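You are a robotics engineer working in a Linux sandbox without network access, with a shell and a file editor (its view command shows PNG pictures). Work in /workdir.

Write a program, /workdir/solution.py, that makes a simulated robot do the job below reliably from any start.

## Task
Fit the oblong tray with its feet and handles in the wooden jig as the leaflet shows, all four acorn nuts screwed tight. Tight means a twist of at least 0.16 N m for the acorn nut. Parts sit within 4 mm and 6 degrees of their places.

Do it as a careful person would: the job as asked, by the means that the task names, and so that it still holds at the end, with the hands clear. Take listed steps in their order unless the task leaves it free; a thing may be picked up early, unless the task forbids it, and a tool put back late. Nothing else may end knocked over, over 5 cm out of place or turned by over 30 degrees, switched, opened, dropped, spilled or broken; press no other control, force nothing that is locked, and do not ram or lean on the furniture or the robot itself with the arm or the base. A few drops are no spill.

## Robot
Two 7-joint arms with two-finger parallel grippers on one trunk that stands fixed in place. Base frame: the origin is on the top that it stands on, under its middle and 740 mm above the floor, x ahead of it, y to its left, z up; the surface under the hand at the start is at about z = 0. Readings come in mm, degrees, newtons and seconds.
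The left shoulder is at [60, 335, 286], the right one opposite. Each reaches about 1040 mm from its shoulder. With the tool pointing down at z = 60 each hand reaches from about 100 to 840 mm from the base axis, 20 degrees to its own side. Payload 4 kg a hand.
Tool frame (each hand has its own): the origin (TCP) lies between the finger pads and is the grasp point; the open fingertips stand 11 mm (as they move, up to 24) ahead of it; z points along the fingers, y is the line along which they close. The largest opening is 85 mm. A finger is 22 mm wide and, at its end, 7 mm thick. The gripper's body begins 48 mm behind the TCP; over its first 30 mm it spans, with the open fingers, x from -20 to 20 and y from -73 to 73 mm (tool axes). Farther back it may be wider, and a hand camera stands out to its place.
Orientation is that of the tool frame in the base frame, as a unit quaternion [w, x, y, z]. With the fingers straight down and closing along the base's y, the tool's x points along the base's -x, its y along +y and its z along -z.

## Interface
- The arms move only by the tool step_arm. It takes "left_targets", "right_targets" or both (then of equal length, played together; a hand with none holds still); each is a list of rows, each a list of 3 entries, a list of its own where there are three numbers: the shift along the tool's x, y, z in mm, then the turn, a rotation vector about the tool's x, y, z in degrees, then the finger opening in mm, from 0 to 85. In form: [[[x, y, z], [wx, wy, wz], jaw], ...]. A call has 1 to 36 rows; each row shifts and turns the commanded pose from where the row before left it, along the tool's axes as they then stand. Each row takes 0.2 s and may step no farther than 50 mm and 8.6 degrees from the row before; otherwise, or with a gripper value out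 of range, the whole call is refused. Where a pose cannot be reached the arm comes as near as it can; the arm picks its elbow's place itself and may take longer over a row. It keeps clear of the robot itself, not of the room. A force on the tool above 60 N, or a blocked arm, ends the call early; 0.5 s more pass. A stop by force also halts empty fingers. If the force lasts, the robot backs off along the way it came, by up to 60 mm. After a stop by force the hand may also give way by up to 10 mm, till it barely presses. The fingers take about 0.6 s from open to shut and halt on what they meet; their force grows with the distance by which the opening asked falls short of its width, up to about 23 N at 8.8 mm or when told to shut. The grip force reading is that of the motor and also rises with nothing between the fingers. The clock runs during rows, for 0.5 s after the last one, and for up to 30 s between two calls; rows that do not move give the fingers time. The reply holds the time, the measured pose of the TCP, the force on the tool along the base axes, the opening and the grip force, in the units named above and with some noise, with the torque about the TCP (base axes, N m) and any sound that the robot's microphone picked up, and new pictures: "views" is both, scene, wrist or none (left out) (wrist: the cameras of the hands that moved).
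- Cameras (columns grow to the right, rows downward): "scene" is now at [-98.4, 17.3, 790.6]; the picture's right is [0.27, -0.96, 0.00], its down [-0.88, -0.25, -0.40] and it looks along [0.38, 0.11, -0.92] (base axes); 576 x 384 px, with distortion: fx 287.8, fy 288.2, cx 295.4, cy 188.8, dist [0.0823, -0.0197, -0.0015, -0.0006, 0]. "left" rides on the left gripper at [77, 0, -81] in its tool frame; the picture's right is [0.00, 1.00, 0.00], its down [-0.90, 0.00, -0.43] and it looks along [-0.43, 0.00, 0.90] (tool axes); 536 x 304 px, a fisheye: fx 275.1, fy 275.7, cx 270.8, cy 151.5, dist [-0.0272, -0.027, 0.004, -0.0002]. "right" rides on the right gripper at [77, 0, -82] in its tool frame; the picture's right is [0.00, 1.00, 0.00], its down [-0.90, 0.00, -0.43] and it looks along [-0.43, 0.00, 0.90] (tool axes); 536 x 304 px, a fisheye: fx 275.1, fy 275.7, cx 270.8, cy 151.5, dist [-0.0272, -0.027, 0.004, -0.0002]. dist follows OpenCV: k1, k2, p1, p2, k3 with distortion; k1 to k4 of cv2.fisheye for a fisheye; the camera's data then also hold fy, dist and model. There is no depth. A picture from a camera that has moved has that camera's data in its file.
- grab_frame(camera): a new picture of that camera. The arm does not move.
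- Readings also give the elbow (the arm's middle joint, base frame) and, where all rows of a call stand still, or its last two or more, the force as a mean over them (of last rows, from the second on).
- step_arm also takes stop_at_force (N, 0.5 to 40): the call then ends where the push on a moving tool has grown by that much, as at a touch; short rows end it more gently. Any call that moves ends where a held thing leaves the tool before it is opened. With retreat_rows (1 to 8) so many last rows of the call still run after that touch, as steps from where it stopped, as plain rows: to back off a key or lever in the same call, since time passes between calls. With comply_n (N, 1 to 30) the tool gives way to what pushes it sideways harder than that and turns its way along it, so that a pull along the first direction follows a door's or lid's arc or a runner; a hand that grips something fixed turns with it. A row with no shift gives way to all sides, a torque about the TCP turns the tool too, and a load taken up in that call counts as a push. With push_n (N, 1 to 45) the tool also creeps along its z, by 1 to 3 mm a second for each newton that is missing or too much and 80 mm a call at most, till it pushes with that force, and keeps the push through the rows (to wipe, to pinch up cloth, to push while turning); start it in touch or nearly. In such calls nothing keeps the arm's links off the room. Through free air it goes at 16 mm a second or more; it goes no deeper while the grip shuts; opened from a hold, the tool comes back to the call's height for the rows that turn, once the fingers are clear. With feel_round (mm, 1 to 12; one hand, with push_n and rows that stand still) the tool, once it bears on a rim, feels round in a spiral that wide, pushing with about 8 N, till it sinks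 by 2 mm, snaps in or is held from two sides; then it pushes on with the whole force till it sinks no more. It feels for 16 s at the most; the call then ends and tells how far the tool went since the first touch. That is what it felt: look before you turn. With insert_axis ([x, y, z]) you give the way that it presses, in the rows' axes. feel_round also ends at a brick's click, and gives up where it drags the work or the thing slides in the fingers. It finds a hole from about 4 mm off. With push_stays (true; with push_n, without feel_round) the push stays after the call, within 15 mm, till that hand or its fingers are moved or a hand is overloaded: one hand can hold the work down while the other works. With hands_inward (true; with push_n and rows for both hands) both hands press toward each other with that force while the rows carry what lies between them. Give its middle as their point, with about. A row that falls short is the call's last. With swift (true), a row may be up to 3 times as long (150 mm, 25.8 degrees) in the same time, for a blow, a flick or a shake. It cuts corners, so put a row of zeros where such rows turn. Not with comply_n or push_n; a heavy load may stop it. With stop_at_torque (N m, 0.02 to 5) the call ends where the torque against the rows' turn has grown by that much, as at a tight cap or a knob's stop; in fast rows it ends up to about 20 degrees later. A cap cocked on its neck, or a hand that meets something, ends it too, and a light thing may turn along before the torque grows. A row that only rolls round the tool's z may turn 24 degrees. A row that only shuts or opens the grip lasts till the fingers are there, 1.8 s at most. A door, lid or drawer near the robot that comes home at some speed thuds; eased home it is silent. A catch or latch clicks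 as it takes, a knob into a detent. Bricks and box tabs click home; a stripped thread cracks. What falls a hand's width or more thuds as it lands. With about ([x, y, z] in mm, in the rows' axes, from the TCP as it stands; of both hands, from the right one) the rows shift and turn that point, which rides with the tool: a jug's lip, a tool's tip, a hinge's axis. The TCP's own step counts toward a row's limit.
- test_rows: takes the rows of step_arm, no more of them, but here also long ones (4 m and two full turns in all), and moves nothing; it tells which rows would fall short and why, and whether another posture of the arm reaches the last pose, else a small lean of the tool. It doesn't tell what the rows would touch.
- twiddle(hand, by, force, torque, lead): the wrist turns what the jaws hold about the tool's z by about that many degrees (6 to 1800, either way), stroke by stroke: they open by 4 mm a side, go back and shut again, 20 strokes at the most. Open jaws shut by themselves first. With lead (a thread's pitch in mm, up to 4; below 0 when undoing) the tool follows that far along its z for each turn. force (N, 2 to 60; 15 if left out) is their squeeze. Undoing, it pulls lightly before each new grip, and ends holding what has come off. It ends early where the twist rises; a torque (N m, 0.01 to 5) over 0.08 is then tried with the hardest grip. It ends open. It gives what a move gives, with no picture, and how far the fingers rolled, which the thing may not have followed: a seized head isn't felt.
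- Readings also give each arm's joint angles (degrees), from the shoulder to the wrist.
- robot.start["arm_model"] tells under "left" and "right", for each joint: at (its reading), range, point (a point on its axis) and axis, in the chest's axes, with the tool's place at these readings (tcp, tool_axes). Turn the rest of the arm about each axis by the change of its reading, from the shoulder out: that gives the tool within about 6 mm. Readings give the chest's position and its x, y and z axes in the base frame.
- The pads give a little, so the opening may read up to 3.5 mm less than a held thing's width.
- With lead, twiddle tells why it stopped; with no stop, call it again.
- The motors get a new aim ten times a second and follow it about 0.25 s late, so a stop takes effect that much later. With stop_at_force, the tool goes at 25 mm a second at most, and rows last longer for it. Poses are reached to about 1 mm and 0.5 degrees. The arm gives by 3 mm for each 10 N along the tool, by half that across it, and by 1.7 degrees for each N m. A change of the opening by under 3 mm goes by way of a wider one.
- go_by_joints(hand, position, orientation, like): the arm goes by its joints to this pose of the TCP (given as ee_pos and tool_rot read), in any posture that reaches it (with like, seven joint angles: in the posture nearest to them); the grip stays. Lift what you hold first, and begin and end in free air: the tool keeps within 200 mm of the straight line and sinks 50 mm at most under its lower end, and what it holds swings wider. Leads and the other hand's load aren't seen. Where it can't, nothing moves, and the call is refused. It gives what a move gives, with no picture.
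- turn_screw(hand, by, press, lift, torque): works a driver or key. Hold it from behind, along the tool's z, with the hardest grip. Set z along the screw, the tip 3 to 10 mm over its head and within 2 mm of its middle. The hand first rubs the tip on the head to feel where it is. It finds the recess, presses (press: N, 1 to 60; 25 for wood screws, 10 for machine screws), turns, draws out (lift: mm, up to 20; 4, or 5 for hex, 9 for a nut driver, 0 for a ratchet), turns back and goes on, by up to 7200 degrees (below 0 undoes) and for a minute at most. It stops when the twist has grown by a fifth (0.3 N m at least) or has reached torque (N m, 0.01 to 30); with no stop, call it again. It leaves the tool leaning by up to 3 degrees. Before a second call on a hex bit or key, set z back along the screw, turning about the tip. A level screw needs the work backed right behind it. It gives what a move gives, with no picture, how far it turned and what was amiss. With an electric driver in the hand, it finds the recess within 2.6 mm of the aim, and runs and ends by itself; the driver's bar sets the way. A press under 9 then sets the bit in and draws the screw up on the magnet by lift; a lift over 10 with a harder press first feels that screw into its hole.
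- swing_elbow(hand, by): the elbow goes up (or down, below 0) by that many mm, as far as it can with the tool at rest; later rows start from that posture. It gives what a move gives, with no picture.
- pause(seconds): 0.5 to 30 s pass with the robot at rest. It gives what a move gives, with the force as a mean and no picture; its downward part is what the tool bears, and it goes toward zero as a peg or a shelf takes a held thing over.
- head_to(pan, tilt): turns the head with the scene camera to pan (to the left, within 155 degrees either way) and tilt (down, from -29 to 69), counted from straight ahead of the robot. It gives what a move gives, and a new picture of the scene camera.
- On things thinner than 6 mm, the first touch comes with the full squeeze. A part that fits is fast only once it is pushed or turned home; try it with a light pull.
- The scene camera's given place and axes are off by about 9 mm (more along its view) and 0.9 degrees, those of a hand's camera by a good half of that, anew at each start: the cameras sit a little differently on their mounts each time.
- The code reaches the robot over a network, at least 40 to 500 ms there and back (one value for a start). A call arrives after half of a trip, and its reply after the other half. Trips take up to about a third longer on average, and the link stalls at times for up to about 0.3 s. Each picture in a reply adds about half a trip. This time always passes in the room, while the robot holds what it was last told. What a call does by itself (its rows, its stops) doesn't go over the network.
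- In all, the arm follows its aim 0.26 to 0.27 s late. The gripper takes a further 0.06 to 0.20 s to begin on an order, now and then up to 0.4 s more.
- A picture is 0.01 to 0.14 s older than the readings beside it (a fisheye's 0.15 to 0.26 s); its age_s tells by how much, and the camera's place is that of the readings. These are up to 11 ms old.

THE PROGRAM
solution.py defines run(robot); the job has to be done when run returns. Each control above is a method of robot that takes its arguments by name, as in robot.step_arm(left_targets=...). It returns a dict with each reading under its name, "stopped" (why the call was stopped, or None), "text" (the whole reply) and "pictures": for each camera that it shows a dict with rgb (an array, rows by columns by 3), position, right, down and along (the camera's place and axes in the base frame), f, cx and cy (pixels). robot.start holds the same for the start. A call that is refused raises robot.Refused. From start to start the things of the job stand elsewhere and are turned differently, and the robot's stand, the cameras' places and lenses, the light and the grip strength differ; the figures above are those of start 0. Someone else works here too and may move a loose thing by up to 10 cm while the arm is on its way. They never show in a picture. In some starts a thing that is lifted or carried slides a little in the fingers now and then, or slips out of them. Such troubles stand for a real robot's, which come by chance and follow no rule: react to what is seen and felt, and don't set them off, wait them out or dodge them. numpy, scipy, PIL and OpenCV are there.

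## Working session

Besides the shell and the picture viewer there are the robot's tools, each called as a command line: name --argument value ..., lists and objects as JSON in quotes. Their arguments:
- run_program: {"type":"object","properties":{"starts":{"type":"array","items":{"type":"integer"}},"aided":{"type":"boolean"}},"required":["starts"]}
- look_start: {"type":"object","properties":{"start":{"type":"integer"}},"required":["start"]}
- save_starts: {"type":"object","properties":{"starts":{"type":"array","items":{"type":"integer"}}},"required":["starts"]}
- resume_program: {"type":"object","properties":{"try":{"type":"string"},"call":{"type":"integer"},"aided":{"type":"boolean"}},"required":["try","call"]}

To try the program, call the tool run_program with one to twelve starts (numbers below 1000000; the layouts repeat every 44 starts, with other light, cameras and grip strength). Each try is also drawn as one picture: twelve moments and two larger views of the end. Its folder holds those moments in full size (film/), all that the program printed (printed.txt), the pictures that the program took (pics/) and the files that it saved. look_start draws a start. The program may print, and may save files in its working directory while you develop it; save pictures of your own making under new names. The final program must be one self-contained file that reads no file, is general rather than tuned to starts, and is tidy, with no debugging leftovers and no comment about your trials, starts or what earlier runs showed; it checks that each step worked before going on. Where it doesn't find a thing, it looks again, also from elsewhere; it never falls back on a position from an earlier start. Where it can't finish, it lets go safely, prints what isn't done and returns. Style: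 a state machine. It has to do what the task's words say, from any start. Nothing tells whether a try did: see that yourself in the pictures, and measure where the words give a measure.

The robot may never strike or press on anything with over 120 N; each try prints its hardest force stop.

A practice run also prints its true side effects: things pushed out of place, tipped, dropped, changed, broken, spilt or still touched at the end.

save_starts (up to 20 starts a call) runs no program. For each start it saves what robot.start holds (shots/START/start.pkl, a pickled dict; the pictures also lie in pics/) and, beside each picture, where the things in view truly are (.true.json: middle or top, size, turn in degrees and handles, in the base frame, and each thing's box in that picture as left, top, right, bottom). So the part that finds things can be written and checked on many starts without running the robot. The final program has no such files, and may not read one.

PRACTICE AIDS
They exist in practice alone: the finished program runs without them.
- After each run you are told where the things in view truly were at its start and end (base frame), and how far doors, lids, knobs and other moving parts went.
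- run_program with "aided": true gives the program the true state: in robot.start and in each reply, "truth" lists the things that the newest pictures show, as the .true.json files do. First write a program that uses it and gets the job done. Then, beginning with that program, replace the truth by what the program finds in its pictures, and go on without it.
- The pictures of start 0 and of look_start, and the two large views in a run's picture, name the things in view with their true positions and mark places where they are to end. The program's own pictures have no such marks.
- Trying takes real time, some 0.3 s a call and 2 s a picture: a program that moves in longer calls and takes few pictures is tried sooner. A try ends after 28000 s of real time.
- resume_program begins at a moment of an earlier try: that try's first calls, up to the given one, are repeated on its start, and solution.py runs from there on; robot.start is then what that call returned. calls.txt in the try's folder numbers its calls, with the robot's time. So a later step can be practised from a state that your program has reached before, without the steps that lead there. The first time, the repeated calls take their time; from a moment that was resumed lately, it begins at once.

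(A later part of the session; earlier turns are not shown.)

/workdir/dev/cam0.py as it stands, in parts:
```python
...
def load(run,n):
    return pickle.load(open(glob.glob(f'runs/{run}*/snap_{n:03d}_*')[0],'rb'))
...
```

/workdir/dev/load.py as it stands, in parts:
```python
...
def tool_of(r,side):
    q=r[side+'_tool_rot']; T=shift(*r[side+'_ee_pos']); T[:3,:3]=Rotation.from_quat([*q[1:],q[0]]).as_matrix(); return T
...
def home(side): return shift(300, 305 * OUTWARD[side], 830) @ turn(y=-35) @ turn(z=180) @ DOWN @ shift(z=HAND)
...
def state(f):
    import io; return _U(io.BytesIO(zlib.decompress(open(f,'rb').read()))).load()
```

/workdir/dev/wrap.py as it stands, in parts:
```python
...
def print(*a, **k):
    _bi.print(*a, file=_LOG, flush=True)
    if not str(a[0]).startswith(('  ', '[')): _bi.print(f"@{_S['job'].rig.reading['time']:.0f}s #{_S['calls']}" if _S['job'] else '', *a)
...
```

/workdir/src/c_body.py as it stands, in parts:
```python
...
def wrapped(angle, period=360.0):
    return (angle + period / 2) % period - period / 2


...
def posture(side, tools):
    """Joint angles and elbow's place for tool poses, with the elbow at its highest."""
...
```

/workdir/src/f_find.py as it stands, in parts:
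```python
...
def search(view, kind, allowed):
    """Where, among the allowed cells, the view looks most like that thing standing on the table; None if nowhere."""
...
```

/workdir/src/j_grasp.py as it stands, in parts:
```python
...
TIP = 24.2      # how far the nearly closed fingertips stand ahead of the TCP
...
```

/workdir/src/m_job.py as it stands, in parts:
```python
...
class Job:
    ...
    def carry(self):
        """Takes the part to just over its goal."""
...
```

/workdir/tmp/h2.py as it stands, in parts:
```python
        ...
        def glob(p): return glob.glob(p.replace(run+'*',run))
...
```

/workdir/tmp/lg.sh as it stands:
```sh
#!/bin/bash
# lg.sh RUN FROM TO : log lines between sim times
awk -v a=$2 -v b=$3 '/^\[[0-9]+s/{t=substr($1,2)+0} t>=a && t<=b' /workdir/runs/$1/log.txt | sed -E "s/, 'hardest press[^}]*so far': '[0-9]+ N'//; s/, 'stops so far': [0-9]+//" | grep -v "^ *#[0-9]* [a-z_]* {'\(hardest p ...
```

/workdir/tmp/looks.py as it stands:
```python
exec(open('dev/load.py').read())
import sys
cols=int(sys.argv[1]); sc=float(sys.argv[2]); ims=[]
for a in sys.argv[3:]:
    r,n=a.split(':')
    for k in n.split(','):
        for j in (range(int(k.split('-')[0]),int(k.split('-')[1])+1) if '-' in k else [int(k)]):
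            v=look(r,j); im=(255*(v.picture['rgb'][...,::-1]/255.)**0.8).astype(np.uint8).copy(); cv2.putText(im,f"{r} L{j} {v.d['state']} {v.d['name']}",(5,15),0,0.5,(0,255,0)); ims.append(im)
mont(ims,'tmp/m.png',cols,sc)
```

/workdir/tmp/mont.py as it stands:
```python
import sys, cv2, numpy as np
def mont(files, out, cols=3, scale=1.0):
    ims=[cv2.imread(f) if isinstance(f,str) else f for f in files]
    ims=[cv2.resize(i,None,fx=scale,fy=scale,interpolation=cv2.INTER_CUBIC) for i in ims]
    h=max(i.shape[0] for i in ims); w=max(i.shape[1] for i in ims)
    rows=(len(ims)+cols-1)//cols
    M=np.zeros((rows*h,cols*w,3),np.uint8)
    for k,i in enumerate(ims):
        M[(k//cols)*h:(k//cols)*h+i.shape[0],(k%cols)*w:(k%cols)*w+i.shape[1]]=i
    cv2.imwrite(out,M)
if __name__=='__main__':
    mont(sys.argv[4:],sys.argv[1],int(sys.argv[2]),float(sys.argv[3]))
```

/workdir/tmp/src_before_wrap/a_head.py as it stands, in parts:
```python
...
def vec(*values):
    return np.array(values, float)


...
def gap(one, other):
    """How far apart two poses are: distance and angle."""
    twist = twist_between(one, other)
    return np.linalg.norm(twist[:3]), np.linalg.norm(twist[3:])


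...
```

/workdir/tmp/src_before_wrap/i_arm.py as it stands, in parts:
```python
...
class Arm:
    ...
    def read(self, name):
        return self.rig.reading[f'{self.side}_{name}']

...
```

```bash
cd /workdir && bash tmp/lg.sh 034_start56 1540 1720 330 | head -90; echo; bash tmp/lg.sh 034_start56 920 945 260 | head -20;  echo; bash tmp/lg.sh 034_start61 1227 1310 260 | head -50
```

```text
[1546s #899 cpu76] approach
      fit relocate L147 tray (324.1 311.6 0.0 y90.4 t0.0) m0.58 s0.54 d[-3.1 -0.1  0.   0.   0.  -2.7] err[-2.9 -0.4 -0.4 y-2.6 T0 z0]
      relocate L147 tray was err[0.2 -0.3 -0.4 y0.1 T0 z0] -> (327.2 311.7 0.0 y93.1 t0.0) err[0.2 -0.3 -0.4 y0.1 T0 z0]
[1552s #903 cpu76] grasp
      fit relocate L148 tray (322.7 309.7 0.0 y92.9 t0.0) m0.81 s0.47 d[-4.5 -2.1  0.   0.   0.  -0.2] err[-4.3 -2.3 -0.4 y-0.1 T0 z0]
      relocate L148 tray was err[0.2 -0.3 -0.4 y0.1 T0 z0] -> (327.2 311.7 0.0 y93.1 t0.0) err[0.2 -0.3 -0.4 y0.1 T0 z0]
[1564s #910 cpu76] carry
[1569s #912 cpu76] line_up_tray
      fit line_up_tray L149 tray (326.8 7.7 54.8 y87.4 t6.8) m0.81 s0.83 d[ -5.    8.2 -19.4   4.4  -5.3  -3.1] err[-0.3 0.9 -0.7 y0.4 T7 z35]
      fit line_up_tray L149 holes (326.6 7.0 55.3 y87.1 t6.6) m1.00 s1.00 d[-0.2 -0.7  0.5  0.2  0.4 -0.2] err[-0.4 0.1 -0.1 y0.1 T7 z35]
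      fit line_up_tray L150 tray (334.6 1.1 56.7 y90.6 t11.8) m0.73 s0.81 d[  5.7  -0.7 -19.5  -0.7 -11.8   0.9] err[-0.8 1.2 -0.9 y-0.4 T11 z37]
      fit line_up_tray L150 holes (334.6 0.8 57.1 y90.5 t11.6) m1.00 s1.00 d[ 0.  -0.4  0.4  0.   0.2 -0.1] err[-0.7 0.8 -0.5 y-0.5 T11 z37]
      fit line_up_tray L151 tray (332.5 -0.2 52.9 y90.9 t9.2) m0.81 s0.87 d[  4.2  -1.1 -15.6  -0.2  -9.2   0.9] err[-0.3 0.7 -0.7 y-0.1 T9 z38]
      fit line_up_tray L151 holes (332.4 -0.8 53.2 y90.7 t8.9) m0.97 s1.00 d[-0.1 -0.5  0.3  0.1  0.2 -0.2] err[-0.4 0.2 -0.3 y-0.3 T9 z38]
      #923 step_arm {'the left forearm leant on something, up to 12 N': ''}
      fit line_up_tray L152 tray (334.0 -5.3 49.9 y93.0 t9.8) m0.80 s0.85 d[  3.9  -4.7 -13.7  -2.3  -8.1   2.6] err[-0.9 1.3 -0.6 y-0.0 T9 z27]
      fit line_up_tray L152 holes (333.9 -5.7 50.5 y93.0 t9.4) m1.00 s1.00 d[-0.1 -0.4  0.6 -0.   0.4  0. ] err[-0.9 0.8 -0.1 y0.0 T9 z27]
      #926 step_arm {'left hand out of reach, approached as far as the arm can': 'row 1 (row 1: joint 6 at its end (1 is at the shoulder); short by 2.0 mm and 3.0 degrees)'}
the left arm was stopped: out of reach
[1593s #926 cpu76] recover
[1593s #926 cpu76] put_away
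      #929 swing_elbow {'the left forearm leant on something, up to 6 N': ''}
there is no free place for the tray
      #930 step_arm {'the left forearm leant on something, up to 9 N': ''}
      lowered: off goal [ 5.  -5.9 -9.5 -2.3 -9.   3.1] F[-1.3, 0.9, 1.7] w4.4 touch
      #932 step_arm {'left hand out of reach, approached as far as the arm can': 'row 2 (row 2: joint 6 at its end (1 is at the shoulder); short by 4.0 mm and 1.0 degrees)', 'the left forearm leant on something, up to 5 N': ''}
the left arm was stopped: out of reach
[1606s #932 cpu77] recover
[1610s #934 cpu77] choose
[1610s #934 cpu77] take_stock
[1610s #934 cpu77] study
      fit search L153 tray (324.3 -3.5 0.0 y90.0 t0.0) m0.28 s0.81 d[-3.7  4.5  0.   0.   0.   5. ] err[-0.7 -3.5 -41.4 y-6.0 T3 z32]
      fit search L154 tray (324.0 -11.3 0.0 y93.7 t0.0) m0.40 s0.93 d[-4.   4.7  0.   0.   0.  -1.3] err[-1.0 -11.3 -41.4 y-2.3 T3 z32]
      examine_tray L[153, 154] -> tray (326.1 -0.5 40.5 y95.8 t3.3) q0.84 err[0.6 -0.2 -0.9 y-0.2 T3 z32]
      spot L153 
      spot L154 
[1626s #944 cpu78] take_stock
      stock nut (391.5 -322.2 0.0 y0.2 t0.0) q0.77 sure
      stock handle (273.4 -301.0 0.0 y123.0 t0.0) q0.68 sure
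      stock nut (76.9 -104.4 0.0 y-2.3 t0.0) q0.70 sure
      stock nut (50.4 -212.7 0.0 y4.5 t0.0) q0.87 sure
      stock handle (558.3 -358.6 0.0 y89.8 t0.0) q1.00 sure
      stock nut (464.1 -230.3 0.0 y2.2 t0.0) q1.00 sure
      stock tray (326.1 -0.5 40.5 y95.8 t3.3) q1.00 sure
[1626s #944 cpu78] choose
      plan tray (326.1 -0.5 40.5 y95.8 t3.3) q1.00 -> None: right cost 2.8 skew 0.2 goal (336.0 344.0 0.0 y45.0 t0.0)
[1626s #945 cpu79] approach
      fit relocate L155 tray (322.2 -0.3 40.5 y96.5 t3.3) m0.77 s0.65 d[-3.9  0.2  0.  -0.  -0.   0.7] err[-3.3 0.0 -0.9 y0.5 T3 z32]
      relocate L155 tray was err[0.6 -0.2 -0.9 y-0.2 T3 z32] -> (326.1 -0.5 40.5 y95.8 t3.3) err[0.6 -0.2 -0.9 y-0.2 T3 z32]
[1633s #949 cpu79] grasp
      fit relocate L156 tray (323.5 0.3 40.5 y97.3 t3.3) m0.77 s0.51 d[-2.7  0.9  0.  -0.  -0.   1.5] err[-2.1 0.7 -0.9 y1.3 T3 z32]
      relocate L156 tray was err[0.6 -0.2 -0.9 y-0.2 T3 z32] -> (326.1 -0.5 40.5 y95.8 t3.3) err[0.6 -0.2 -0.9 y-0.2 T3 z32]
[1646s #956 cpu79] carry
[1650s #958 cpu79] set_down
      lowered: off goal [ 0.  -0.6 -0.3  0.3  0.2  0.3] F[0.7, 0.1, -2.2] w2.3 touch
[1660s #962 cpu79] choose
[1660s #962 cpu79] take_stock
[1660s #962 cpu79] study
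      fit search L157 tray (334.2 345.7 0.0 y44.9 t0.0) m0.93 s0.87 d[-1.8  1.7  0.   0.   0.   4.9] err[0.2 0.7 -0.4 y-0.1 T0 z0]
      fit search L158 tray (333.3 345.2 0.0 y45.0 t0.0) m0.87 s0.73 d[-2.7  1.2  0.   0.   0.   5. ] err[-0.7 0.2 -0.4 y0.0 T0 z0]
      fit examine_tray L157 tray (333.8 345.5 0.0 y45.0 t0.0) m0.93 s0.81 d[ 0.1  0.2  0.   0.   0.  -0. ] err[-0.2 0.5 -0.4 y0.0 T0 z0]
      examine_tray L[157, 158] -> tray (333.8 345.5 0.0 y45.0 t0.0) q0.91 err[-0.2 0.5 -0.4 y0.0 T0 z0]
      spot L157 
      spot L158 
[1684s #972 cpu80] take_stock
      stock nut (391.5 -322.2 0.0 y0.2 t0.0) q0.77 sure
      stock handle (273.4 -301.0 0.0 y123.0 t0.0) q0.68 sure
      stock nut (76.9 -104.4 0.0 y-2.3 t0.0) q0.70 sure
      stock nut (50.4 -212.7 0.0 y4.5 t0.0) q0.87 sure
      stock handle (558.3 -358.6 0.0 y89.8 t0.0) q1.00 sure
      stock nut (464.1 -230.3 0.0 y2.2 t0.0) q1.00 sure
      stock tray (333.8 345.5 0.0 y45.0 t0.0) q1.00 sure
[1684s #972 cpu80] choose
[1684s #972 cpu80] inspect
      fit shows L159 foot (273.6 102.1 11.0 y90.1 t0.0) m0.24 s1.00 d[-3.9 -0.2  0.   0.   0.   0.1] err[-111.4 23.1 5.5 y-2.9 T90 z16]
      fit shows L160 foot (277.2 102.0 11.0 y90.2 t0.0) m0.06 s1.00 d[-0.3 -0.2  0.   0.   0.   0.2] err[-107.8 23.0 5.5 y-2.8 T90 z16]
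      fit shows L161 foot (277.2 102.5 11.0 y90.4 t0.0) m0.15 s1.00 d[-0.3  0.3  0.   0.   0.   0.5] err[-107.8 23.5 5.5 y-2.6 T90 z16]
      fit shows L162 foot (275.9 103.5 11.0 y89.3 t0.0) m0.34 s1.00 d[-1.5  1.2  0.   0.   0.  -0.6] err[-109.1 24.5 5.5 y-3.7 T90 z16]
the foot 1 has not stayed in its place
[1710s #990 cpu81] recover
[1710s #990 cpu81] choose
[1710s #990 cpu81] take_stock
[1710s #990 cpu81] study
      examine L[163, 164] at [277. 102.  34.] -> NONE
      examine L[163, 164, 165] at [277. 102.  34.] -> NONE
      spot L163 nut q0.25 (290 -152 0) err[-175.3 78.6 -0.5 y0.0 T0 z0] | nut-lying q0.15 (409 100 12) err[-55.2 317.0 -3.1 y0.0 T0 z0] | nut q0.00 (245 -70 18) err[168.7 35.4 17.5 y-0.0 T0 z0]
      spot L164 foot-lying q0.53 (241 -96 11) err[-16.9 -26.5 -18.6 y2.4 T90 z17] | nut-lying q0.33 (385 69 30) err[-80.4 314.9 14.9 y0.0 T0 z0]
      spot L165 foot-lying q0.82 (259 -69 29) err[0.7 0.8 -0.6 y0.3 T90 z17] | foot-lying q0.20 (383 101 29) err[-0.6 -1.1 0.4 y-0.6 T90 z16] | nut q0.00 (268 -154 0) err[191.7 -49.1 -0.5 y-0.0 T0 z0]

[929s #520 cpu48] carry
      #521 test_rows {'right hand would fall short': 'row 13, 14, 15, 16, 17, 18, 19, 20, 21, 22 (row 13: joint 1 at its end (1 is at the shoulder); short by 16.0 mm and 4.0 degrees; another posture of the arm reaches the last pose)'}
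      #522 test_rows {'right hand would fall short': 'row 18, 19, 20, 21, 22, 23, 24, 25, 26, 27, 28, 29, 30, 31, 32, 33 (row 18: joint 1 at its end (1 is at the shoulder); short by 4.0 mm and 1.0 degrees; another posture of the arm reaches the last pose)'}
      #523 test_rows {'right hand would fall short': 'row 14, 15, 16, 17, 18, 19, 20, 21, 22, 23, 24 (row 14: joint 1 at its end (1 is at the shoulder); short by 15.0 mm and 4.0 degrees; another posture of the arm reaches the last pose)'}
      #524 test_rows {'right hand would fall short': 'row 21, 22, 23, 24, 25, 26, 27, 28, 29, 30, 31, 32, 33, 34, 35, 36 (row 21: joint 1 at its end (1 is at the shoulder); short by 28.0 mm and 4.0 degrees; another posture of the arm reaches the last pose)'}
      #526 test_rows {'right hand would fall short': 'row 13, 14, 15, 16, 17, 18, 19, 20, 21, 22 (row 13: joint 1 at its end (1 is at the shoulder); short by 16.0 mm and 4.0 degrees; another posture of the arm reaches the last pose)'}
      #527 test_rows {'right hand would fall short': 'row 18, 19, 20, 21, 22, 23, 24, 25, 26, 27, 28, 29, 30, 31, 32, 33 (row 18: joint 1 at its end (1 is at the shoulder); short by 4.0 mm and 1.0 degrees; another posture of the arm reaches the last pose)'}
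      #528 test_rows {'right hand would fall short': 'row 14, 15, 16, 17, 18, 19, 20, 21, 22, 23, 24 (row 14: joint 1 at its end (1 is at the shoulder); short by 15.0 mm and 4.0 degrees; another posture of the arm reaches the last pose)'}
      #529 test_rows {'right hand would fall short': 'row 21, 22, 23, 24, 25, 26, 27, 28, 29, 30, 31, 32, 33, 34, 35, 36 (row 21: joint 1 at its end (1 is at the shoulder); short by 28.0 mm and 4.0 degrees; another posture of the arm reaches the last pose)'}
the right arm finds no way to [481. 216.  56.]
[934s #529 cpu49] recover
[934s #529 cpu49] put_away
[940s #531 cpu49] carry
[943s #533 cpu49] set_down
      HELD foot  err[-0.0 0.3 0.6 y2.7 T1 z23] w 22.7 22.7
      lowered: off goal [ 1.7 -0.3  1.  -0.1 -0.2  0.1] F[-0.1, 0.5, 1.3] w22.7 touch

[1227s #682 cpu71] choose
      plan handle (461.2 -200.4 10.2 y153.9 t95.5) q1.00 -> None: NONE
      plan tray (288.7 229.9 0.0 y12.0 t0.0) q1.00 -> tray: left cost 3.7 skew 0.2 goal (280.3 -49.4 43.0 y-90.0 t0.0)
[1234s #686 cpu72] approach
      fit relocate L127 tray (291.8 227.4 0.0 y10.0 t0.0) m0.66 s0.62 d[ 3.1 -2.5  0.   0.   0.  -2. ] err[3.8 -1.6 -0.4 y-2.0 T0 z0]
      relocate L127 tray was err[0.7 0.9 -0.4 y-0.0 T0 z0] -> (288.7 229.9 0.0 y12.0 t0.0) err[0.7 0.9 -0.4 y-0.0 T0 z0]
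[1240s #690 cpu72] grasp
      fit relocate L128 tray (283.6 225.5 0.0 y13.4 t0.0) m0.60 s0.52 d[-5.2 -4.4  0.   0.   0.   1.4] err[-4.4 -3.5 -0.4 y1.4 T0 z0]
      relocate L128 tray was err[0.7 0.9 -0.4 y-0.0 T0 z0] -> (288.7 229.9 0.0 y12.0 t0.0) err[0.7 0.9 -0.4 y-0.0 T0 z0]
[1251s #697 cpu72] carry
      #698 test_rows {'left hand would fall short': 'row 26, 27, 28, 29, 30, 31 (row 26: joint 1 at its end (1 is at the shoulder); short by 8.0 mm and 1.0 degrees; another posture of the arm reaches the last pose)'}
      #699 test_rows {'left hand would fall short': 'row 28, 29, 30, 31, 32, 33 (row 28: joint 1 at its end (1 is at the shoulder); short by 9.0 mm and 2.0 degrees; another posture of the arm reaches the last pose)'}
      #700 test_rows {'left hand would fall short': 'row 16, 17, 18, 19 (row 16: joint 1 at its end (1 is at the shoulder); short by 13.0 mm and 2.0 degrees; another posture of the arm reaches the last pose)'}
      #701 test_rows {'left hand would fall short': 'row 23, 24, 25, 26, 27, 28, 29 (row 23: joint 1 at its end (1 is at the shoulder); short by 35.0 mm and 0.0 degrees; another posture of the arm reaches the last pose)'}
      #703 test_rows {'left hand would fall short': 'row 26, 27, 28, 29, 30, 31 (row 26: joint 1 at its end (1 is at the shoulder); short by 8.0 mm and 1.0 degrees; another posture of the arm reaches the last pose)'}
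      #704 test_rows {'left hand would fall short': 'row 28, 29, 30, 31, 32, 33 (row 28: joint 1 at its end (1 is at the shoulder); short by 9.0 mm and 2.0 degrees; another posture of the arm reaches the last pose)'}
      #705 test_rows {'left hand would fall short': 'row 16, 17, 18, 19 (row 16: joint 1 at its end (1 is at the shoulder); short by 14.0 mm and 3.0 degrees; another posture of the arm reaches the last pose)'}
      #706 test_rows {'left hand would fall short': 'row 23, 24, 25, 26, 27, 28, 29, 30 (row 23: joint 1 at its end (1 is at the shoulder); short by 36.0 mm and 0.0 degrees; another posture of the arm reaches the last pose)'}
the left arm finds no way to [384. -52. 103.]
[1256s #706 cpu73] recover
[1256s #706 cpu73] put_away
[1261s #708 cpu73] carry
[1263s #710 cpu73] set_down
      lowered: off goal [-0.3  0.3  0.2 -0.   0.  -0.1] F[-0.3, -0.3, -4.1] w3.3 touch
[1271s #714 cpu73] choose
[1271s #714 cpu73] take_stock
[1271s #714 cpu73] study
      fit search L129 tray (303.1 345.9 0.0 y-0.5 t0.0) m0.97 s0.78 d[-8.9  1.9  0.   0.   0.  -0.5] err[1.1 0.9 -0.4 y-0.5 T0 z0]
      fit search L130 tray (301.9 345.2 0.0 y179.4 t0.0) m0.79 s0.89 d[-2.1  1.2  0.   0.   0.   4.4] err[-0.1 0.2 -0.4 y-0.6 T0 z0]
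      fit examine_tray L129 tray (302.6 345.8 0.0 y-0.3 t0.0) m0.82 s0.83 d[ 0.1 -0.   0.   0.   0.   0.1] err[0.6 0.8 -0.4 y-0.3 T0 z0]
      examine_tray L[129, 130] -> tray (302.6 345.8 0.0 y-0.3 t0.0) q0.89 err[0.6 0.8 -0.4 y-0.3 T0 z0]
      spot L129 
      spot L130 
[1290s #723 cpu74] take_stock
      stock handle (312.4 -577.3 0.0 y106.3 t0.0) q0.89 sure
      stock nut (229.2 -341.7 0.0 y5.5 t0.0) q1.00 sure
      stock nut (341.0 -296.6 0.0 y-1.0 t0.0) q1.00 sure
      stock nut (319.6 -399.3 0.0 y5.3 t0.0) q1.00 sure
      stock nut (185.9 -534.1 0.0 y-1.3 t0.0) q1.00 sure
      stock handle (461.2 -200.4 10.2 y153.9 t95.5) q1.00 sure
      stock tray (302.6 345.8 0.0 y-0.3 t0.0) q1.00 sure
[1290s #723 cpu74] choose
[1290s #723 cpu74] inspect
      fit shows L131 foot (228.3 53.0 11.0 y90.0 t0.0) m0.10 s0.20 d[ 0.   0.4  0.   0.   0.  -0. ] err[0.3 1.0 -0.5 y-0.0 T0 z11]
      fit shows L132 foot (228.0 52.5 11.0 y89.3 t0.0) m0.94 s1.00 d[-0.3 -0.1  0.   0.   0.  -0.7] err[0.0 0.5 -0.5 y-0.7 T0 z11]
      fit shows L131 foot (332.3 52.6 11.0 y90.0 t0.0) m0.00 s0.10 d[0. 0. 0. 0. 0. 0.] err[0.3 0.6 -0.5 y-0.0 T0 z11]
      fit shows L133 foot (331.8 52.9 11.0 y89.4 t0.0) m0.90 s1.00 d[-0.5  0.3  0.   0.   0.  -0.6] err[-0.2 0.9 -0.5 y-0.6 T0 z11]
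      fit shows L131 foot (228.4 -151.4 11.0 y89.6 t0.0) m0.70 s1.00 d[ 0.1 -0.   0.   0.   0.  -0.4] err[0.4 0.6 -0.5 y-0.4 T0 z11]
      fit shows L131 foot (331.9 -151.6 11.0 y89.7 t0.0) m0.73 s1.00 d[-0.4 -0.2  0.   0.   0.  -0.3] err[-0.1 0.4 -0.5 y-0.3 T0 z11]
      spot L131 
```

```bash
cd /workdir && python3 tmp/looks.py 3 0.8 034_start56:147-154 && cat > tmp/d10.py <<'EOF'
exec(open('dev/load.py').read())
import glob,sys
run,a,b=sys.argv[1],int(sys.argv[2]),int(sys.argv[3])
for f in sorted(glob.glob(f'runs/{run}/state_*.pkl')):
    n=int(f.split('state_')[1][:4])
    if a<=n<=b:
        k=state(f); r=k['reading']; t=k['task']; s=t and t['arm']
        if s: print(f.split('/')[-1],round(r['time']),s,vec(*r[s+'_joint angles']).round(),'ideal',posture(s,tool_of(r,s))[0].round(),'w',r[s+'_gripper_width'],'g',r[s+'_gripper_force'],'F',r[s+'_force'],'T',r[s+'_wrist_torque'])
EOF
python3 tmp/d10.py 034_start56 895 935; echo; python3 tmp/d10.py 034_start56 500 530; echo; python3 tmp/d10.py 034_start61 680 710; echo; python3 tmp/d10.py 034_start56 1200 1400 | grep -i "carry\|line_up\|seat"
```

```text
state_0899_approach.pkl 1546 left [ 53. -10.  36.  74.  15.  80. -14.] ideal [ 6. -6.  0. 73.  4. 79. -6.] w 36.2 g 0.1 F [0.2, -0.7, 0.0] T [0.04, 0.0, -0.03]
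state_0903_grasp.pkl 1552 left [ 18.  56.  35.  80. -23.  86. 108.] ideal [ 0. 52.  0. 79. -2. 82. 87.] w 13.6 g 0.0 F [0.1, -1.0, 0.1] T [-0.02, 0.05, 0.03]
state_0910_carry.pkl 1564 left [ 19.  56.  34.  89. -25.  78. 110.] ideal [ 0. 53.  0. 88. -2. 72. 88.] w 2.9 g 25.6 F [0.4, -0.5, -0.6] T [0.03, -0.21, -0.02]
state_0912_line_up_tray.pkl 1569 left [ 43.  59.  28.  61. -35.  96.  76.] ideal [ 31.  58.   0.  61. -17.  90.  63.] w 3.1 g 25.9 F [-0.3, -0.4, -2.0] T [-0.24, -0.12, -0.07]
state_0926_put_away.pkl 1593 left [ 16.  84. -48.  29.   8. 117.  45.] ideal [ 25.  79.   0.  30. -30. 120.  60.] w 4.8 g 28.3 F [1.3, -0.8, -2.7] T [-0.08, -0.18, -0.02]
state_0926_recover.pkl 1593 left [ 16.  84. -48.  29.   8. 117.  45.] ideal [ 25.  79.   0.  30. -30. 120.  60.] w 4.8 g 28.3 F [1.3, -0.8, -2.7] T [-0.08, -0.18, -0.02]
state_0932_recover.pkl 1606 left [ 18.  83. -33.  27.  -3. 117.  50.] ideal [ 25.  80.   0.  28. -30. 120.  60.] w 16.0 g 0.1 F [-0.4, 0.0, -0.8] T [-0.03, -0.02, 0.03]
state_0934_choose.pkl 1610 left [ 17.  82. -37.  26.   0. 118.  49.] ideal [ 23.  79.   0.  26. -30. 120.  59.] w 26.8 g 0.0 F [1.1, -0.3, 0.7] T [0.0, 0.03, 0.0]
state_0934_take_stock.pkl 1610 left [ 17.  82. -37.  26.   0. 118.  49.] ideal [ 23.  79.   0.  26. -30. 120.  59.] w 26.8 g 0.0 F [1.1, -0.3, 0.7] T [0.0, 0.03, 0.0]

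state_0509_approach.pkl 911 right [ 49.  -9.  32.  74.  14.  80. -14.] ideal [ 7. -7.  0. 73.  4. 79. -6.] w 11.0 g 0.1 F [0.0, 0.9, 0.4] T [0.01, 0.02, 0.0]
state_0513_grasp.pkl 917 right [114. -72. 113. 110.  26.  45.  86.] ideal [-25.  47.   0. 109. -49.  59. 154.] w 41.8 g 0.0 F [-0.9, -0.4, -0.5] T [0.0, -0.02, 0.01]
state_0520_carry.pkl 929 right [120. -73. 117. 114.  30.  36.  82.] ideal [-20.  50.   0. 112. -56.  53. 159.] w 22.7 g 30.0 F [0.7, 0.0, -0.8] T [0.0, -0.01, -0.01]
state_0529_put_away.pkl 934 right [150. -50. 170. 112. -48.  48. 155.] ideal [-20.  50.   0. 112. -57.  53. 159.] w 22.7 g 30.0 F [-0.1, 0.3, -1.2] T [0.0, 0.0, -0.03]
state_0529_recover.pkl 934 right [150. -50. 170. 112. -48.  48. 155.] ideal [-20.  50.   0. 112. -57.  53. 159.] w 22.7 g 30.0 F [-0.1, 0.3, -1.2] T [0.0, 0.0, -0.03]

state_0686_approach.pkl 1234 left [ 56.  -9.  37.  73.  16.  81. -15.] ideal [ 7. -6.  0. 72.  5. 79. -7.] w 48.8 g 0.1 F [-0.4, -0.1, 0.7] T [-0.02, 0.01, -0.01]
state_0690_grasp.pkl 1240 left [ 98. -47. 127. 134.  15.  39.  10.] ideal [-42.  33.   0. 133. -32.  46.  62.] w 14.0 g 0.1 F [-0.6, 0.2, 0.5] T [-0.03, -0.03, 0.0]
state_0697_carry.pkl 1251 left [106. -51. 134. 138.  19.  27.   5.] ideal [-37.  39.   0. 137. -43.  37.  71.] w 3.3 g 20.9 F [0.1, -0.9, -3.9] T [0.37, 0.09, 0.01]
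state_0706_put_away.pkl 1256 left [123. -42. 160. 138. -22.  29.  52.] ideal [-37.  40.   0. 137. -43.  37.  71.] w 3.3 g 21.4 F [-0.1, 0.0, -4.7] T [0.4, 0.02, 0.04]
state_0706_recover.pkl 1256 left [123. -42. 160. 138. -22.  29.  52.] ideal [-37.  40.   0. 137. -43.  37.  71.] w 3.3 g 21.4 F [-0.1, 0.0, -4.7] T [0.4, 0.02, 0.04]
state_0708_carry.pkl 1261 left [115. -46. 154. 114.   2.  53.  42.] ideal [-43.  42.   0. 114. -19.  56.  61.] w 3.3 g 21.7 F [0.4, -0.3, -3.7] T [0.38, -0.03, -0.01]
state_0710_set_down.pkl 1263 left [115. -45. 154. 114.   2.  53.  41.] ideal [-43.  42.   0. 114. -19.  56.  61.] w 3.7 g 22.3 F [-0.9, 0.1, -3.5] T [0.4, -0.02, 0.02]

state_1212_carry.pkl 2123 right [  4.  35. -31. 121.  23.  24.  40.] ideal [ 27.  31.   0. 122. -21.  24.  83.] w 22.7 g 29.7 F [0.3, 0.1, -0.5] T [-0.04, 0.01, 0.0]
state_1243_carry.pkl 2191 left [ 58.  46. -25.  98.  40.  57.  30.] ideal [73. 42.  0. 99. 21. 50. 46.] w 22.9 g 29.6 F [0.3, -0.4, -1.3] T [0.02, -0.01, -0.02]
state_1276_carry.pkl 2262 left [ 10.  43.   1.  97. -10.  48. -33.] ideal [ 10.  43.   0.  97.  -9.  48. -33.] w 22.8 g 30.4 F [0.6, 0.3, -0.8] T [0.0, 0.03, 0.01]
state_1278_seat.pkl 2266 left [ 35.  33. -18. 119.  17.  41.  -6.] ideal [ 48.  31.   0. 120.   3.  39.   8.] w 22.8 g 29.8 F [-0.1, -0.2, -1.2] T [0.02, -0.05, -0.04]
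state_1302_carry.pkl 2306 left [ -1.  45. -13.  95.  22.  50.  36.] ideal [ 7. 44.  0. 95. 11. 48. 45.] w 22.8 g 29.4 F [0.3, -0.6, -0.8] T [0.0, 0.0, -0.02]
state_1304_seat.pkl 2310 left [ 27.  38. -16. 105.  17.  48.   6.] ideal [ 38.  37.   0. 106.   4.  47.  18.] w 22.4 g 29.6 F [0.7, 0.3, -1.9] T [0.0, 0.01, -0.01]
state_1328_carry.pkl 2349 left [ 67.  72. -17.  31.  17.  68.  -4.] ideal [71. 71.  0. 31. -0. 67.  1.] w 22.8 g 29.9 F [0.9, -0.5, -0.8] T [-0.01, 0.0, -0.05]
state_1330_seat.pkl 2355 left [  78.   44.   16.   91.   -3.   52. -123.] ideal [  69.   44.    0.   91.   10.   52. -135.] w 22.5 g 29.7 F [0.4, 0.9, -0.4] T [-0.01, 0.02, 0.0]
state_1354_carry.pkl 2394 left [  78.   72.   14.   33.  -24.   58. -150.] ideal [  74.   72.    0.   32.   -9.   57. -156.] w 22.8 g 29.8 F [-0.2, 0.0, -1.7] T [0.02, 0.02, 0.02]
state_1356_seat.pkl 2398 left [ 38.  50.  -8.  80. -15.  57. -65.] ideal [ 42.  49.   0.  80. -22.  59. -60.] w 22.8 g 29.8 F [-0.7, -0.4, -1.2] T [0.06, -0.02, -0.01]
state_1383_carry.pkl 2444 left [ 10.  51. -17.  96.  26.  69.  94.] ideal [ 20.  49.   0.  96.  14.  65. 105.] w 2.3 g 24.7 F [1.1, 0.3, -3.1] T [-0.29, -0.25, -0.02]
state_1385_line_up_tray.pkl 2449 left [ 25.  59. -16.  60.  -4.  89.  54.] ideal [ 32.  58.   0.  61. -16.  90.  62.] w 2.3 g 25.4 F [0.4, 0.2, -3.2] T [-0.02, -0.35, 0.04]
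state_1393_seat.pkl 2460 left [ 25.  57. -16.  65.  -4.  83.  55.] ideal [ 32.  56.   0.  65. -15.  85.  63.] w 2.3 g 25.1 F [-0.4, -0.2, -3.1] T [0.01, -0.34, 0.0]
```

View /workdir/tmp/m.png

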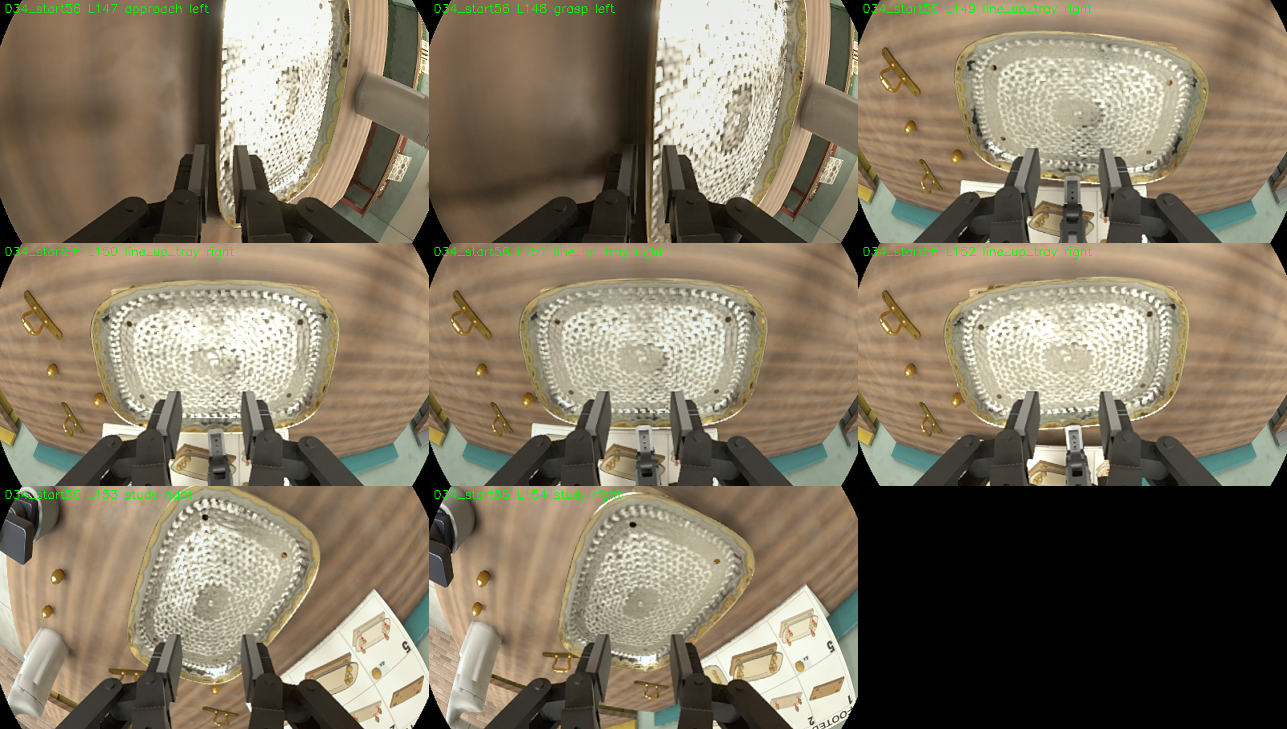

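```bash
cd /workdir && cat > tmp/d11.py <<'EOF'
exec(open('dev/load.py').read())
import glob,sys,re
for D in sorted(glob.glob('runs/03[0-9]_start*')):
    fs=sorted(glob.glob(D+'/state_*.pkl'),key=lambda f:(int(f.split('state_')[1][:4]),__import__('os').path.getmtime(f)))
    try: log=open(D+'/log.txt').read()
    except: continue
    for i,f in enumerate(fs):
        if f.endswith('line_up_tray.pkl'):
            try: k=state(f); k0=state(fs[i-1])
            except Exception as e: continue
            t=k['task']; s=t['arm']; r=k['reading']; r0=k0['reading']; n=int(f.split('state_')[1][:4])
            m=re.search(rf"#{n} cpu\d+\] line_up_tray\n(?:.*\n)*? *fit line_up_tray L\d+ holes (\(.*?\)) m(\S+).*err(\[.*\])",log)
            g=t['transfer'].grasp; tips=carry(g,(0,0,TIP))
            print(D[5:],s[0],'pitch %3.0f x %3.0f'%(np.degrees(np.arcsin(g[0,2])),tips[0]),'lift: w',r0[s+'_gripper_width'],'g',r0[s+'_gripper_force'],'Fz',r0[s+'_force'][2],'T %.2f'%np.hypot(*r0[s+'_wrist_torque'][:2]),'| over: w',r[s+'_gripper_width'],'Fz',r[s+'_force'][2],'T %.2f'%np.hypot(*r[s+'_wrist_torque'][:2]),m and m[1].split()[2:],m and m[3].split()[-1])
EOF
python3 tmp/d11.py
```

```text
030_start12 l pitch -30 x  -6 lift: w 2.5 g 32.2 Fz -3.7 T 0.36 | over: w 2.5 Fz -3.8 T 0.37 ['79.2', 'y90.8', 't3.2)'] z73]
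030_start15 l pitch -10 x  -2 lift: w 2.4 g 31.0 Fz -3.6 T 0.39 | over: w 2.4 Fz -3.7 T 0.41 ['82.4', 'y-0.1', 't4.1)'] z75]
031_start13 l pitch -10 x  -2 lift: w 2.4 g 36.3 Fz -3.9 T 0.35 | over: w 2.6 Fz 0.1 T 0.14 ['58.7', 'y-0.1', 't0.5)'] z58]
031_start14 l pitch   0 x   0 lift: w 2.6 g 20.4 Fz -3.8 T 0.40 | over: w 2.6 Fz -5.1 T 0.39 ['82.3', 'y90.1', 't4.8)'] z74]
031_start16 l pitch -10 x  -2 lift: w 2.6 g 21.7 Fz -3.9 T 0.36 | over: w 4.6 Fz -3.1 T 0.40 ['60.5', 'y-89.7', 't6.0)'] z50]
031_start17 l pitch -10 x  -2 lift: w 2.6 g 31.2 Fz -3.9 T 0.35 | over: w 2.6 Fz -4.2 T 0.41 ['82.5', 'y-89.9', 't3.2)'] z75]
031_start18 l pitch   0 x   0 lift: w 2.5 g 30.1 Fz -3.1 T 0.36 | over: w 2.5 Fz -3.2 T 0.39 ['80.2', 'y90.0', 't4.4)'] z73]
031_start19 l pitch  -0 x   0 lift: w 2.7 g 35.3 Fz -4.4 T 0.38 | over: w 2.7 Fz -4.9 T 0.37 ['79.4', 'y-90.3', 't4.2)'] z72]
031_start20 l pitch  30 x   6 lift: w 2.2 g 27.2 Fz -3.7 T 0.39 | over: w 2.2 Fz -3.8 T 0.38 ['82.1', 'y0.8', 't4.1)'] z75]
031_start21 l pitch  30 x   6 lift: w 2.5 g 34.9 Fz -2.8 T 0.36 | over: w 2.5 Fz -4.4 T 0.36 ['81.0', 'y0.3', 't1.8)'] z74]
031_start22 l pitch   0 x   0 lift: w 2.6 g 35.4 Fz -3.6 T 0.44 | over: w 2.6 Fz -4.2 T 0.37 ['79.9', 'y90.0', 't3.9)'] z73]
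031_start23 l pitch -10 x  -2 lift: w 2.6 g 24.8 Fz -5.0 T 0.32 | over: w 2.6 Fz -4.1 T 0.39 ['80.1', 'y-0.4', 't3.8)'] z73]
031_start24 l pitch  -0 x   0 lift: w 2.5 g 36.1 Fz -3.6 T 0.41 | over: w 3.8 Fz -0.5 T 0.37 ['55.5', 'y89.1', 't7.0)'] z39]
031_start25 l pitch  -0 x   0 lift: w 2.3 g 36.6 Fz -3.6 T 0.37 | over: w 2.3 Fz -3.8 T 0.37 ['82.7', 'y-0.1', 't4.7)'] z74]
032_start26 l pitch  -0 x   0 lift: w 2.4 g 36.8 Fz -4.3 T 0.37 | over: w 2.4 Fz -3.3 T 0.38 ['80.2', 'y89.7', 't4.1)'] z72]
032_start27 l pitch   0 x   0 lift: w 2.0 g 30.9 Fz -3.9 T 0.42 | over: w 2.0 Fz -4.1 T 0.38 ['82.3', 'y90.2', 't4.4)'] z74]
032_start28 l pitch -10 x  -2 lift: w 2.7 g 22.5 Fz -4.1 T 0.36 | over: w 2.7 Fz -3.9 T 0.36 ['81.8', 'y90.8', 't4.0)'] z75]
032_start44 l pitch -10 x  -2 lift: w 3.6 g 19.8 Fz -3.2 T 0.40 | over: w 4.9 Fz -4.3 T 0.37 ['60.9', 'y90.3', 't5.6)'] z48]
032_start45 l pitch  10 x   2 lift: w 2.5 g 23.8 Fz -3.0 T 0.36 | over: w 2.5 Fz -3.6 T 0.41 ['78.7', 'y0.4', 't4.0)'] z71]
032_start46 l pitch -10 x  -2 lift: w 3.4 g 19.9 Fz -3.4 T 0.38 | over: w 3.4 Fz -3.0 T 0.38 ['75.5', 'y90.4', 't0.2)'] z74]
032_start47 l pitch  30 x   6 lift: w 2.9 g 23.3 Fz -3.9 T 0.40 | over: w 2.5 Fz -3.9 T 0.37 ['78.6', 'y90.1', 't4.2)'] z72]
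032_start48 l pitch  -0 x   0 lift: w 2.7 g 31.2 Fz -3.7 T 0.38 | over: w 2.7 Fz -3.8 T 0.39 ['81.5', 'y-0.1', 't4.4)'] z74]
032_start49 l pitch  -0 x   0 lift: w 2.5 g 31.9 Fz -3.4 T 0.40 | over: w 2.5 Fz -3.7 T 0.39 ['80.4', 'y-0.2', 't2.7)'] z72]
032_start50 l pitch  -0 x   0 lift: w 2.8 g 29.3 Fz -2.7 T 0.37 | over: w 2.8 Fz -4.4 T 0.37 ['83.8', 'y-90.0', 't4.3)'] z76]
032_start51 l pitch -20 x   8 lift: w 2.8 g 31.6 Fz -3.9 T 0.38 | over: w 2.8 Fz -3.6 T 0.41 ['82.4', 'y179.8', 't3.3)'] z76]
033_start29 l pitch  -0 x   0 lift: w 2.6 g 21.3 Fz -3.2 T 0.39 | over: w 2.6 Fz -4.3 T 0.41 ['73.2', 'y-0.2', 't3.3)'] z71]
033_start53 l pitch  10 x   2 lift: w 2.5 g 30.2 Fz -3.5 T 0.37 | over: w 2.5 Fz -4.4 T 0.40 ['78.8', 'y90.1', 't4.0)'] z71]
033_start55 l pitch -10 x  -2 lift: w 2.4 g 26.4 Fz -2.9 T 0.40 | over: w 2.4 Fz -3.8 T 0.40 ['81.8', 'y0.3', 't4.3)'] z74]
033_start56 l pitch   0 x   0 lift: w 2.4 g 24.8 Fz -4.3 T 0.38 | over: w 2.4 Fz -4.4 T 0.36 ['80.7', 'y89.4', 't4.5)'] z73]
033_start57 l pitch -20 x  -4 lift: w 2.9 g 18.1 Fz -2.6 T 0.34 | over: w 3.3 Fz -3.3 T 0.37 ['75.5', 'y-0.3', 't0.1)'] z74]
033_start58 l pitch   0 x   0 lift: w 2.4 g 27.9 Fz -3.5 T 0.39 | over: w 2.4 Fz -3.7 T 0.40 ['81.6', 'y89.7', 't4.8)'] z74]
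033_start59 r pitch  20 x   4 lift: w 2.5 g 27.4 Fz -4.9 T 0.39 | over: w 2.5 Fz -4.3 T 0.41 ['83.0', 'y-179.7', 't4.0)'] z76]
033_start60 l pitch -10 x  -2 lift: w 2.1 g 38.5 Fz -3.3 T 0.40 | over: w 2.1 Fz -3.4 T 0.37 ['79.5', 'y-90.3', 't3.9)'] z72]
033_start62 l pitch   0 x   0 lift: w 2.3 g 22.0 Fz -3.5 T 0.38 | over: w 2.3 Fz -4.1 T 0.35 ['80.1', 'y89.9', 't3.8)'] z73]
034_start29 l pitch  -0 x   0 lift: w 2.4 g 20.9 Fz -3.4 T 0.43 | over: w 4.4 Fz -4.4 T 0.42 ['64.2', 'y-0.1', 't4.3)'] z56]
034_start52 l pitch -20 x   8 lift: w 2.4 g 39.5 Fz -4.0 T 0.35 | over: w 2.7 Fz -4.0 T 0.39 ['74.6', 'y0.1', 't2.8)'] z68]
034_start53 l pitch  10 x   2 lift: w 2.4 g 30.7 Fz -4.0 T 0.38 | over: w 2.4 Fz -3.2 T 0.37 ['81.7', 'y90.0', 't4.0)'] z74]
034_start54 r pitch   0 x   0 lift: w 2.3 g 38.1 Fz -2.8 T 0.38 | over: w 2.3 Fz -3.6 T 0.35 ['80.2', 'y-0.5', 't4.2)'] z71]
034_start56 l pitch   0 x   0 lift: w 2.9 g 25.6 Fz -0.6 T 0.21 | over: w 3.1 Fz -2.0 T 0.27 ['55.3', 'y87.1', 't6.6)'] z35]
034_start56 l pitch   0 x   0 lift: w 2.3 g 24.7 Fz -3.1 T 0.38 | over: w 2.3 Fz -3.2 T 0.35 ['78.8', 'y89.9', 't2.5)'] z73]
034_start57 l pitch  10 x   2 lift: w 4.1 g 18.8 Fz -3.3 T 0.34 | over: w 4.5 Fz -2.4 T 0.36 ['70.6', 'y0.7', 't1.8)'] z67]
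034_start59 l pitch  -0 x   0 lift: w 2.6 g 27.2 Fz -3.4 T 0.39 | over: w 2.6 Fz -3.6 T 0.38 ['80.9', 'y0.2', 't3.8)'] z73]
034_start61 l pitch  -0 x   0 lift: w 2.2 g 21.2 Fz -3.6 T 0.37 | over: w 2.2 Fz -3.4 T 0.37 ['82.8', 'y-90.0', 't4.1)'] z75]
034_start62 l pitch   0 x   0 lift: w 2.5 g 22.7 Fz -3.1 T 0.34 | over: w 2.5 Fz -5.0 T 0.36 ['82.8', 'y90.0', 't3.5)'] z76]
034_start63 l pitch  -0 x   0 lift: w 4.0 g 18.6 Fz -4.1 T 0.40 | over: w 3.7 Fz -4.6 T 0.40 ['75.5', 'y-90.0', 't1.7)'] z72]
034_start64 l pitch  30 x   6 lift: w 3.7 g 20.5 Fz -4.4 T 0.35 | over: w 3.8 Fz -3.8 T 0.40 ['77.1', 'y1.1', 't0.2)'] z76]
034_start65 l pitch  30 x   6 lift: w 2.8 g 20.2 Fz -4.6 T 0.37 | over: w 3.1 Fz -3.0 T 0.42 ['78.2', 'y0.6', 't2.1)'] z73]
```

```bash
cd /workdir && cat > tmp/d12.py <<'EOF'
exec(open('dev/load.py').read())
import glob,sys,re,os
H=[];N=Counter()
for D in sorted(glob.glob('runs/03[1-9]_start*')):
    fs=sorted(glob.glob(D+'/state_*_approach.pkl')+glob.glob(D+'/state_*_grasp.pkl'),key=lambda f:(int(f.split('state_')[1][:4]),os.path.getmtime(f)))
    prev=None
    for f in fs:
        try: k=state(f)
        except Exception: continue
        s=k['task']['arm']; r=k['reading']; J=vec(*r[s+'_joint angles']); I=posture(s,tool_of(r,s))[0]
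        if f.endswith('approach.pkl'): prev=(J,gap(tool_of(r,s),home(s))[0]<30); continue
        bad=abs(wrapped(J[2]))>80
        if prev: N[prev[1],int(abs(prev[0][2])>15) if prev[1] else -1,bad]+=1
        if bad: print(f[5:],s,J.round(),I.round(),'from',prev[0].round(),prev[1])
print(N)
EOF
python3 tmp/d12.py; grep -c "finds no way" runs/03[1-4]_*/log.txt | grep -v ":0"; grep -h "leant on" runs/03[1-4]_*/log.txt | sed 's/#[0-9]*//' | cut -c1-120 | sort | uniq -c | sort -rn | head
```

```text
034_start56/state_0513_grasp.pkl right [114. -72. 113. 110.  26.  45.  86.] [-25.  47.   0. 109. -49.  59. 154.] from [ 49.  -9.  32.  74.  14.  80. -14.] True
034_start56/state_0578_grasp.pkl right [144. -40. 139. 106.  33.  58.  -9.] [ -6.  34.   0. 105.   5.  51.  16.] from [175. -51.  95. 100.  40.  74.  63.] False
034_start56/state_0611_grasp.pkl right [167. -66. 104. 103.  40.  78. -74.] [ 29.  39.   0. 101. -15.  66. -18.] from [ 175.  -11.  127.  126.   10.   36. -175.] False
034_start61/state_0690_grasp.pkl left [ 98. -47. 127. 134.  15.  39.  10.] [-42.  33.   0. 133. -32.  46.  62.] from [ 56.  -9.  37.  73.  16.  81. -15.] True
Counter({(np.False_, -1, np.False_): 673, (np.True_, 0, np.False_): 80, (np.True_, 1, np.False_): 75, (np.True_, 1, np.True_): 2, (np.False_, -1, np.True_): 2})
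runs/034_start56/log.txt:1
runs/034_start61/log.txt:1
      1        swing_elbow {'the left forearm leant on something, up to 6 N': ''}
      1        step_arm {'the left forearm leant on something, up to 9 N': ''}
      1        step_arm {'the left forearm leant on something, up to 12 N': ''}
      1        step_arm {'left hand out of reach, approached as far as the arm can': 'row 2 (row 2: joint 6 at its end (1 is at 
```

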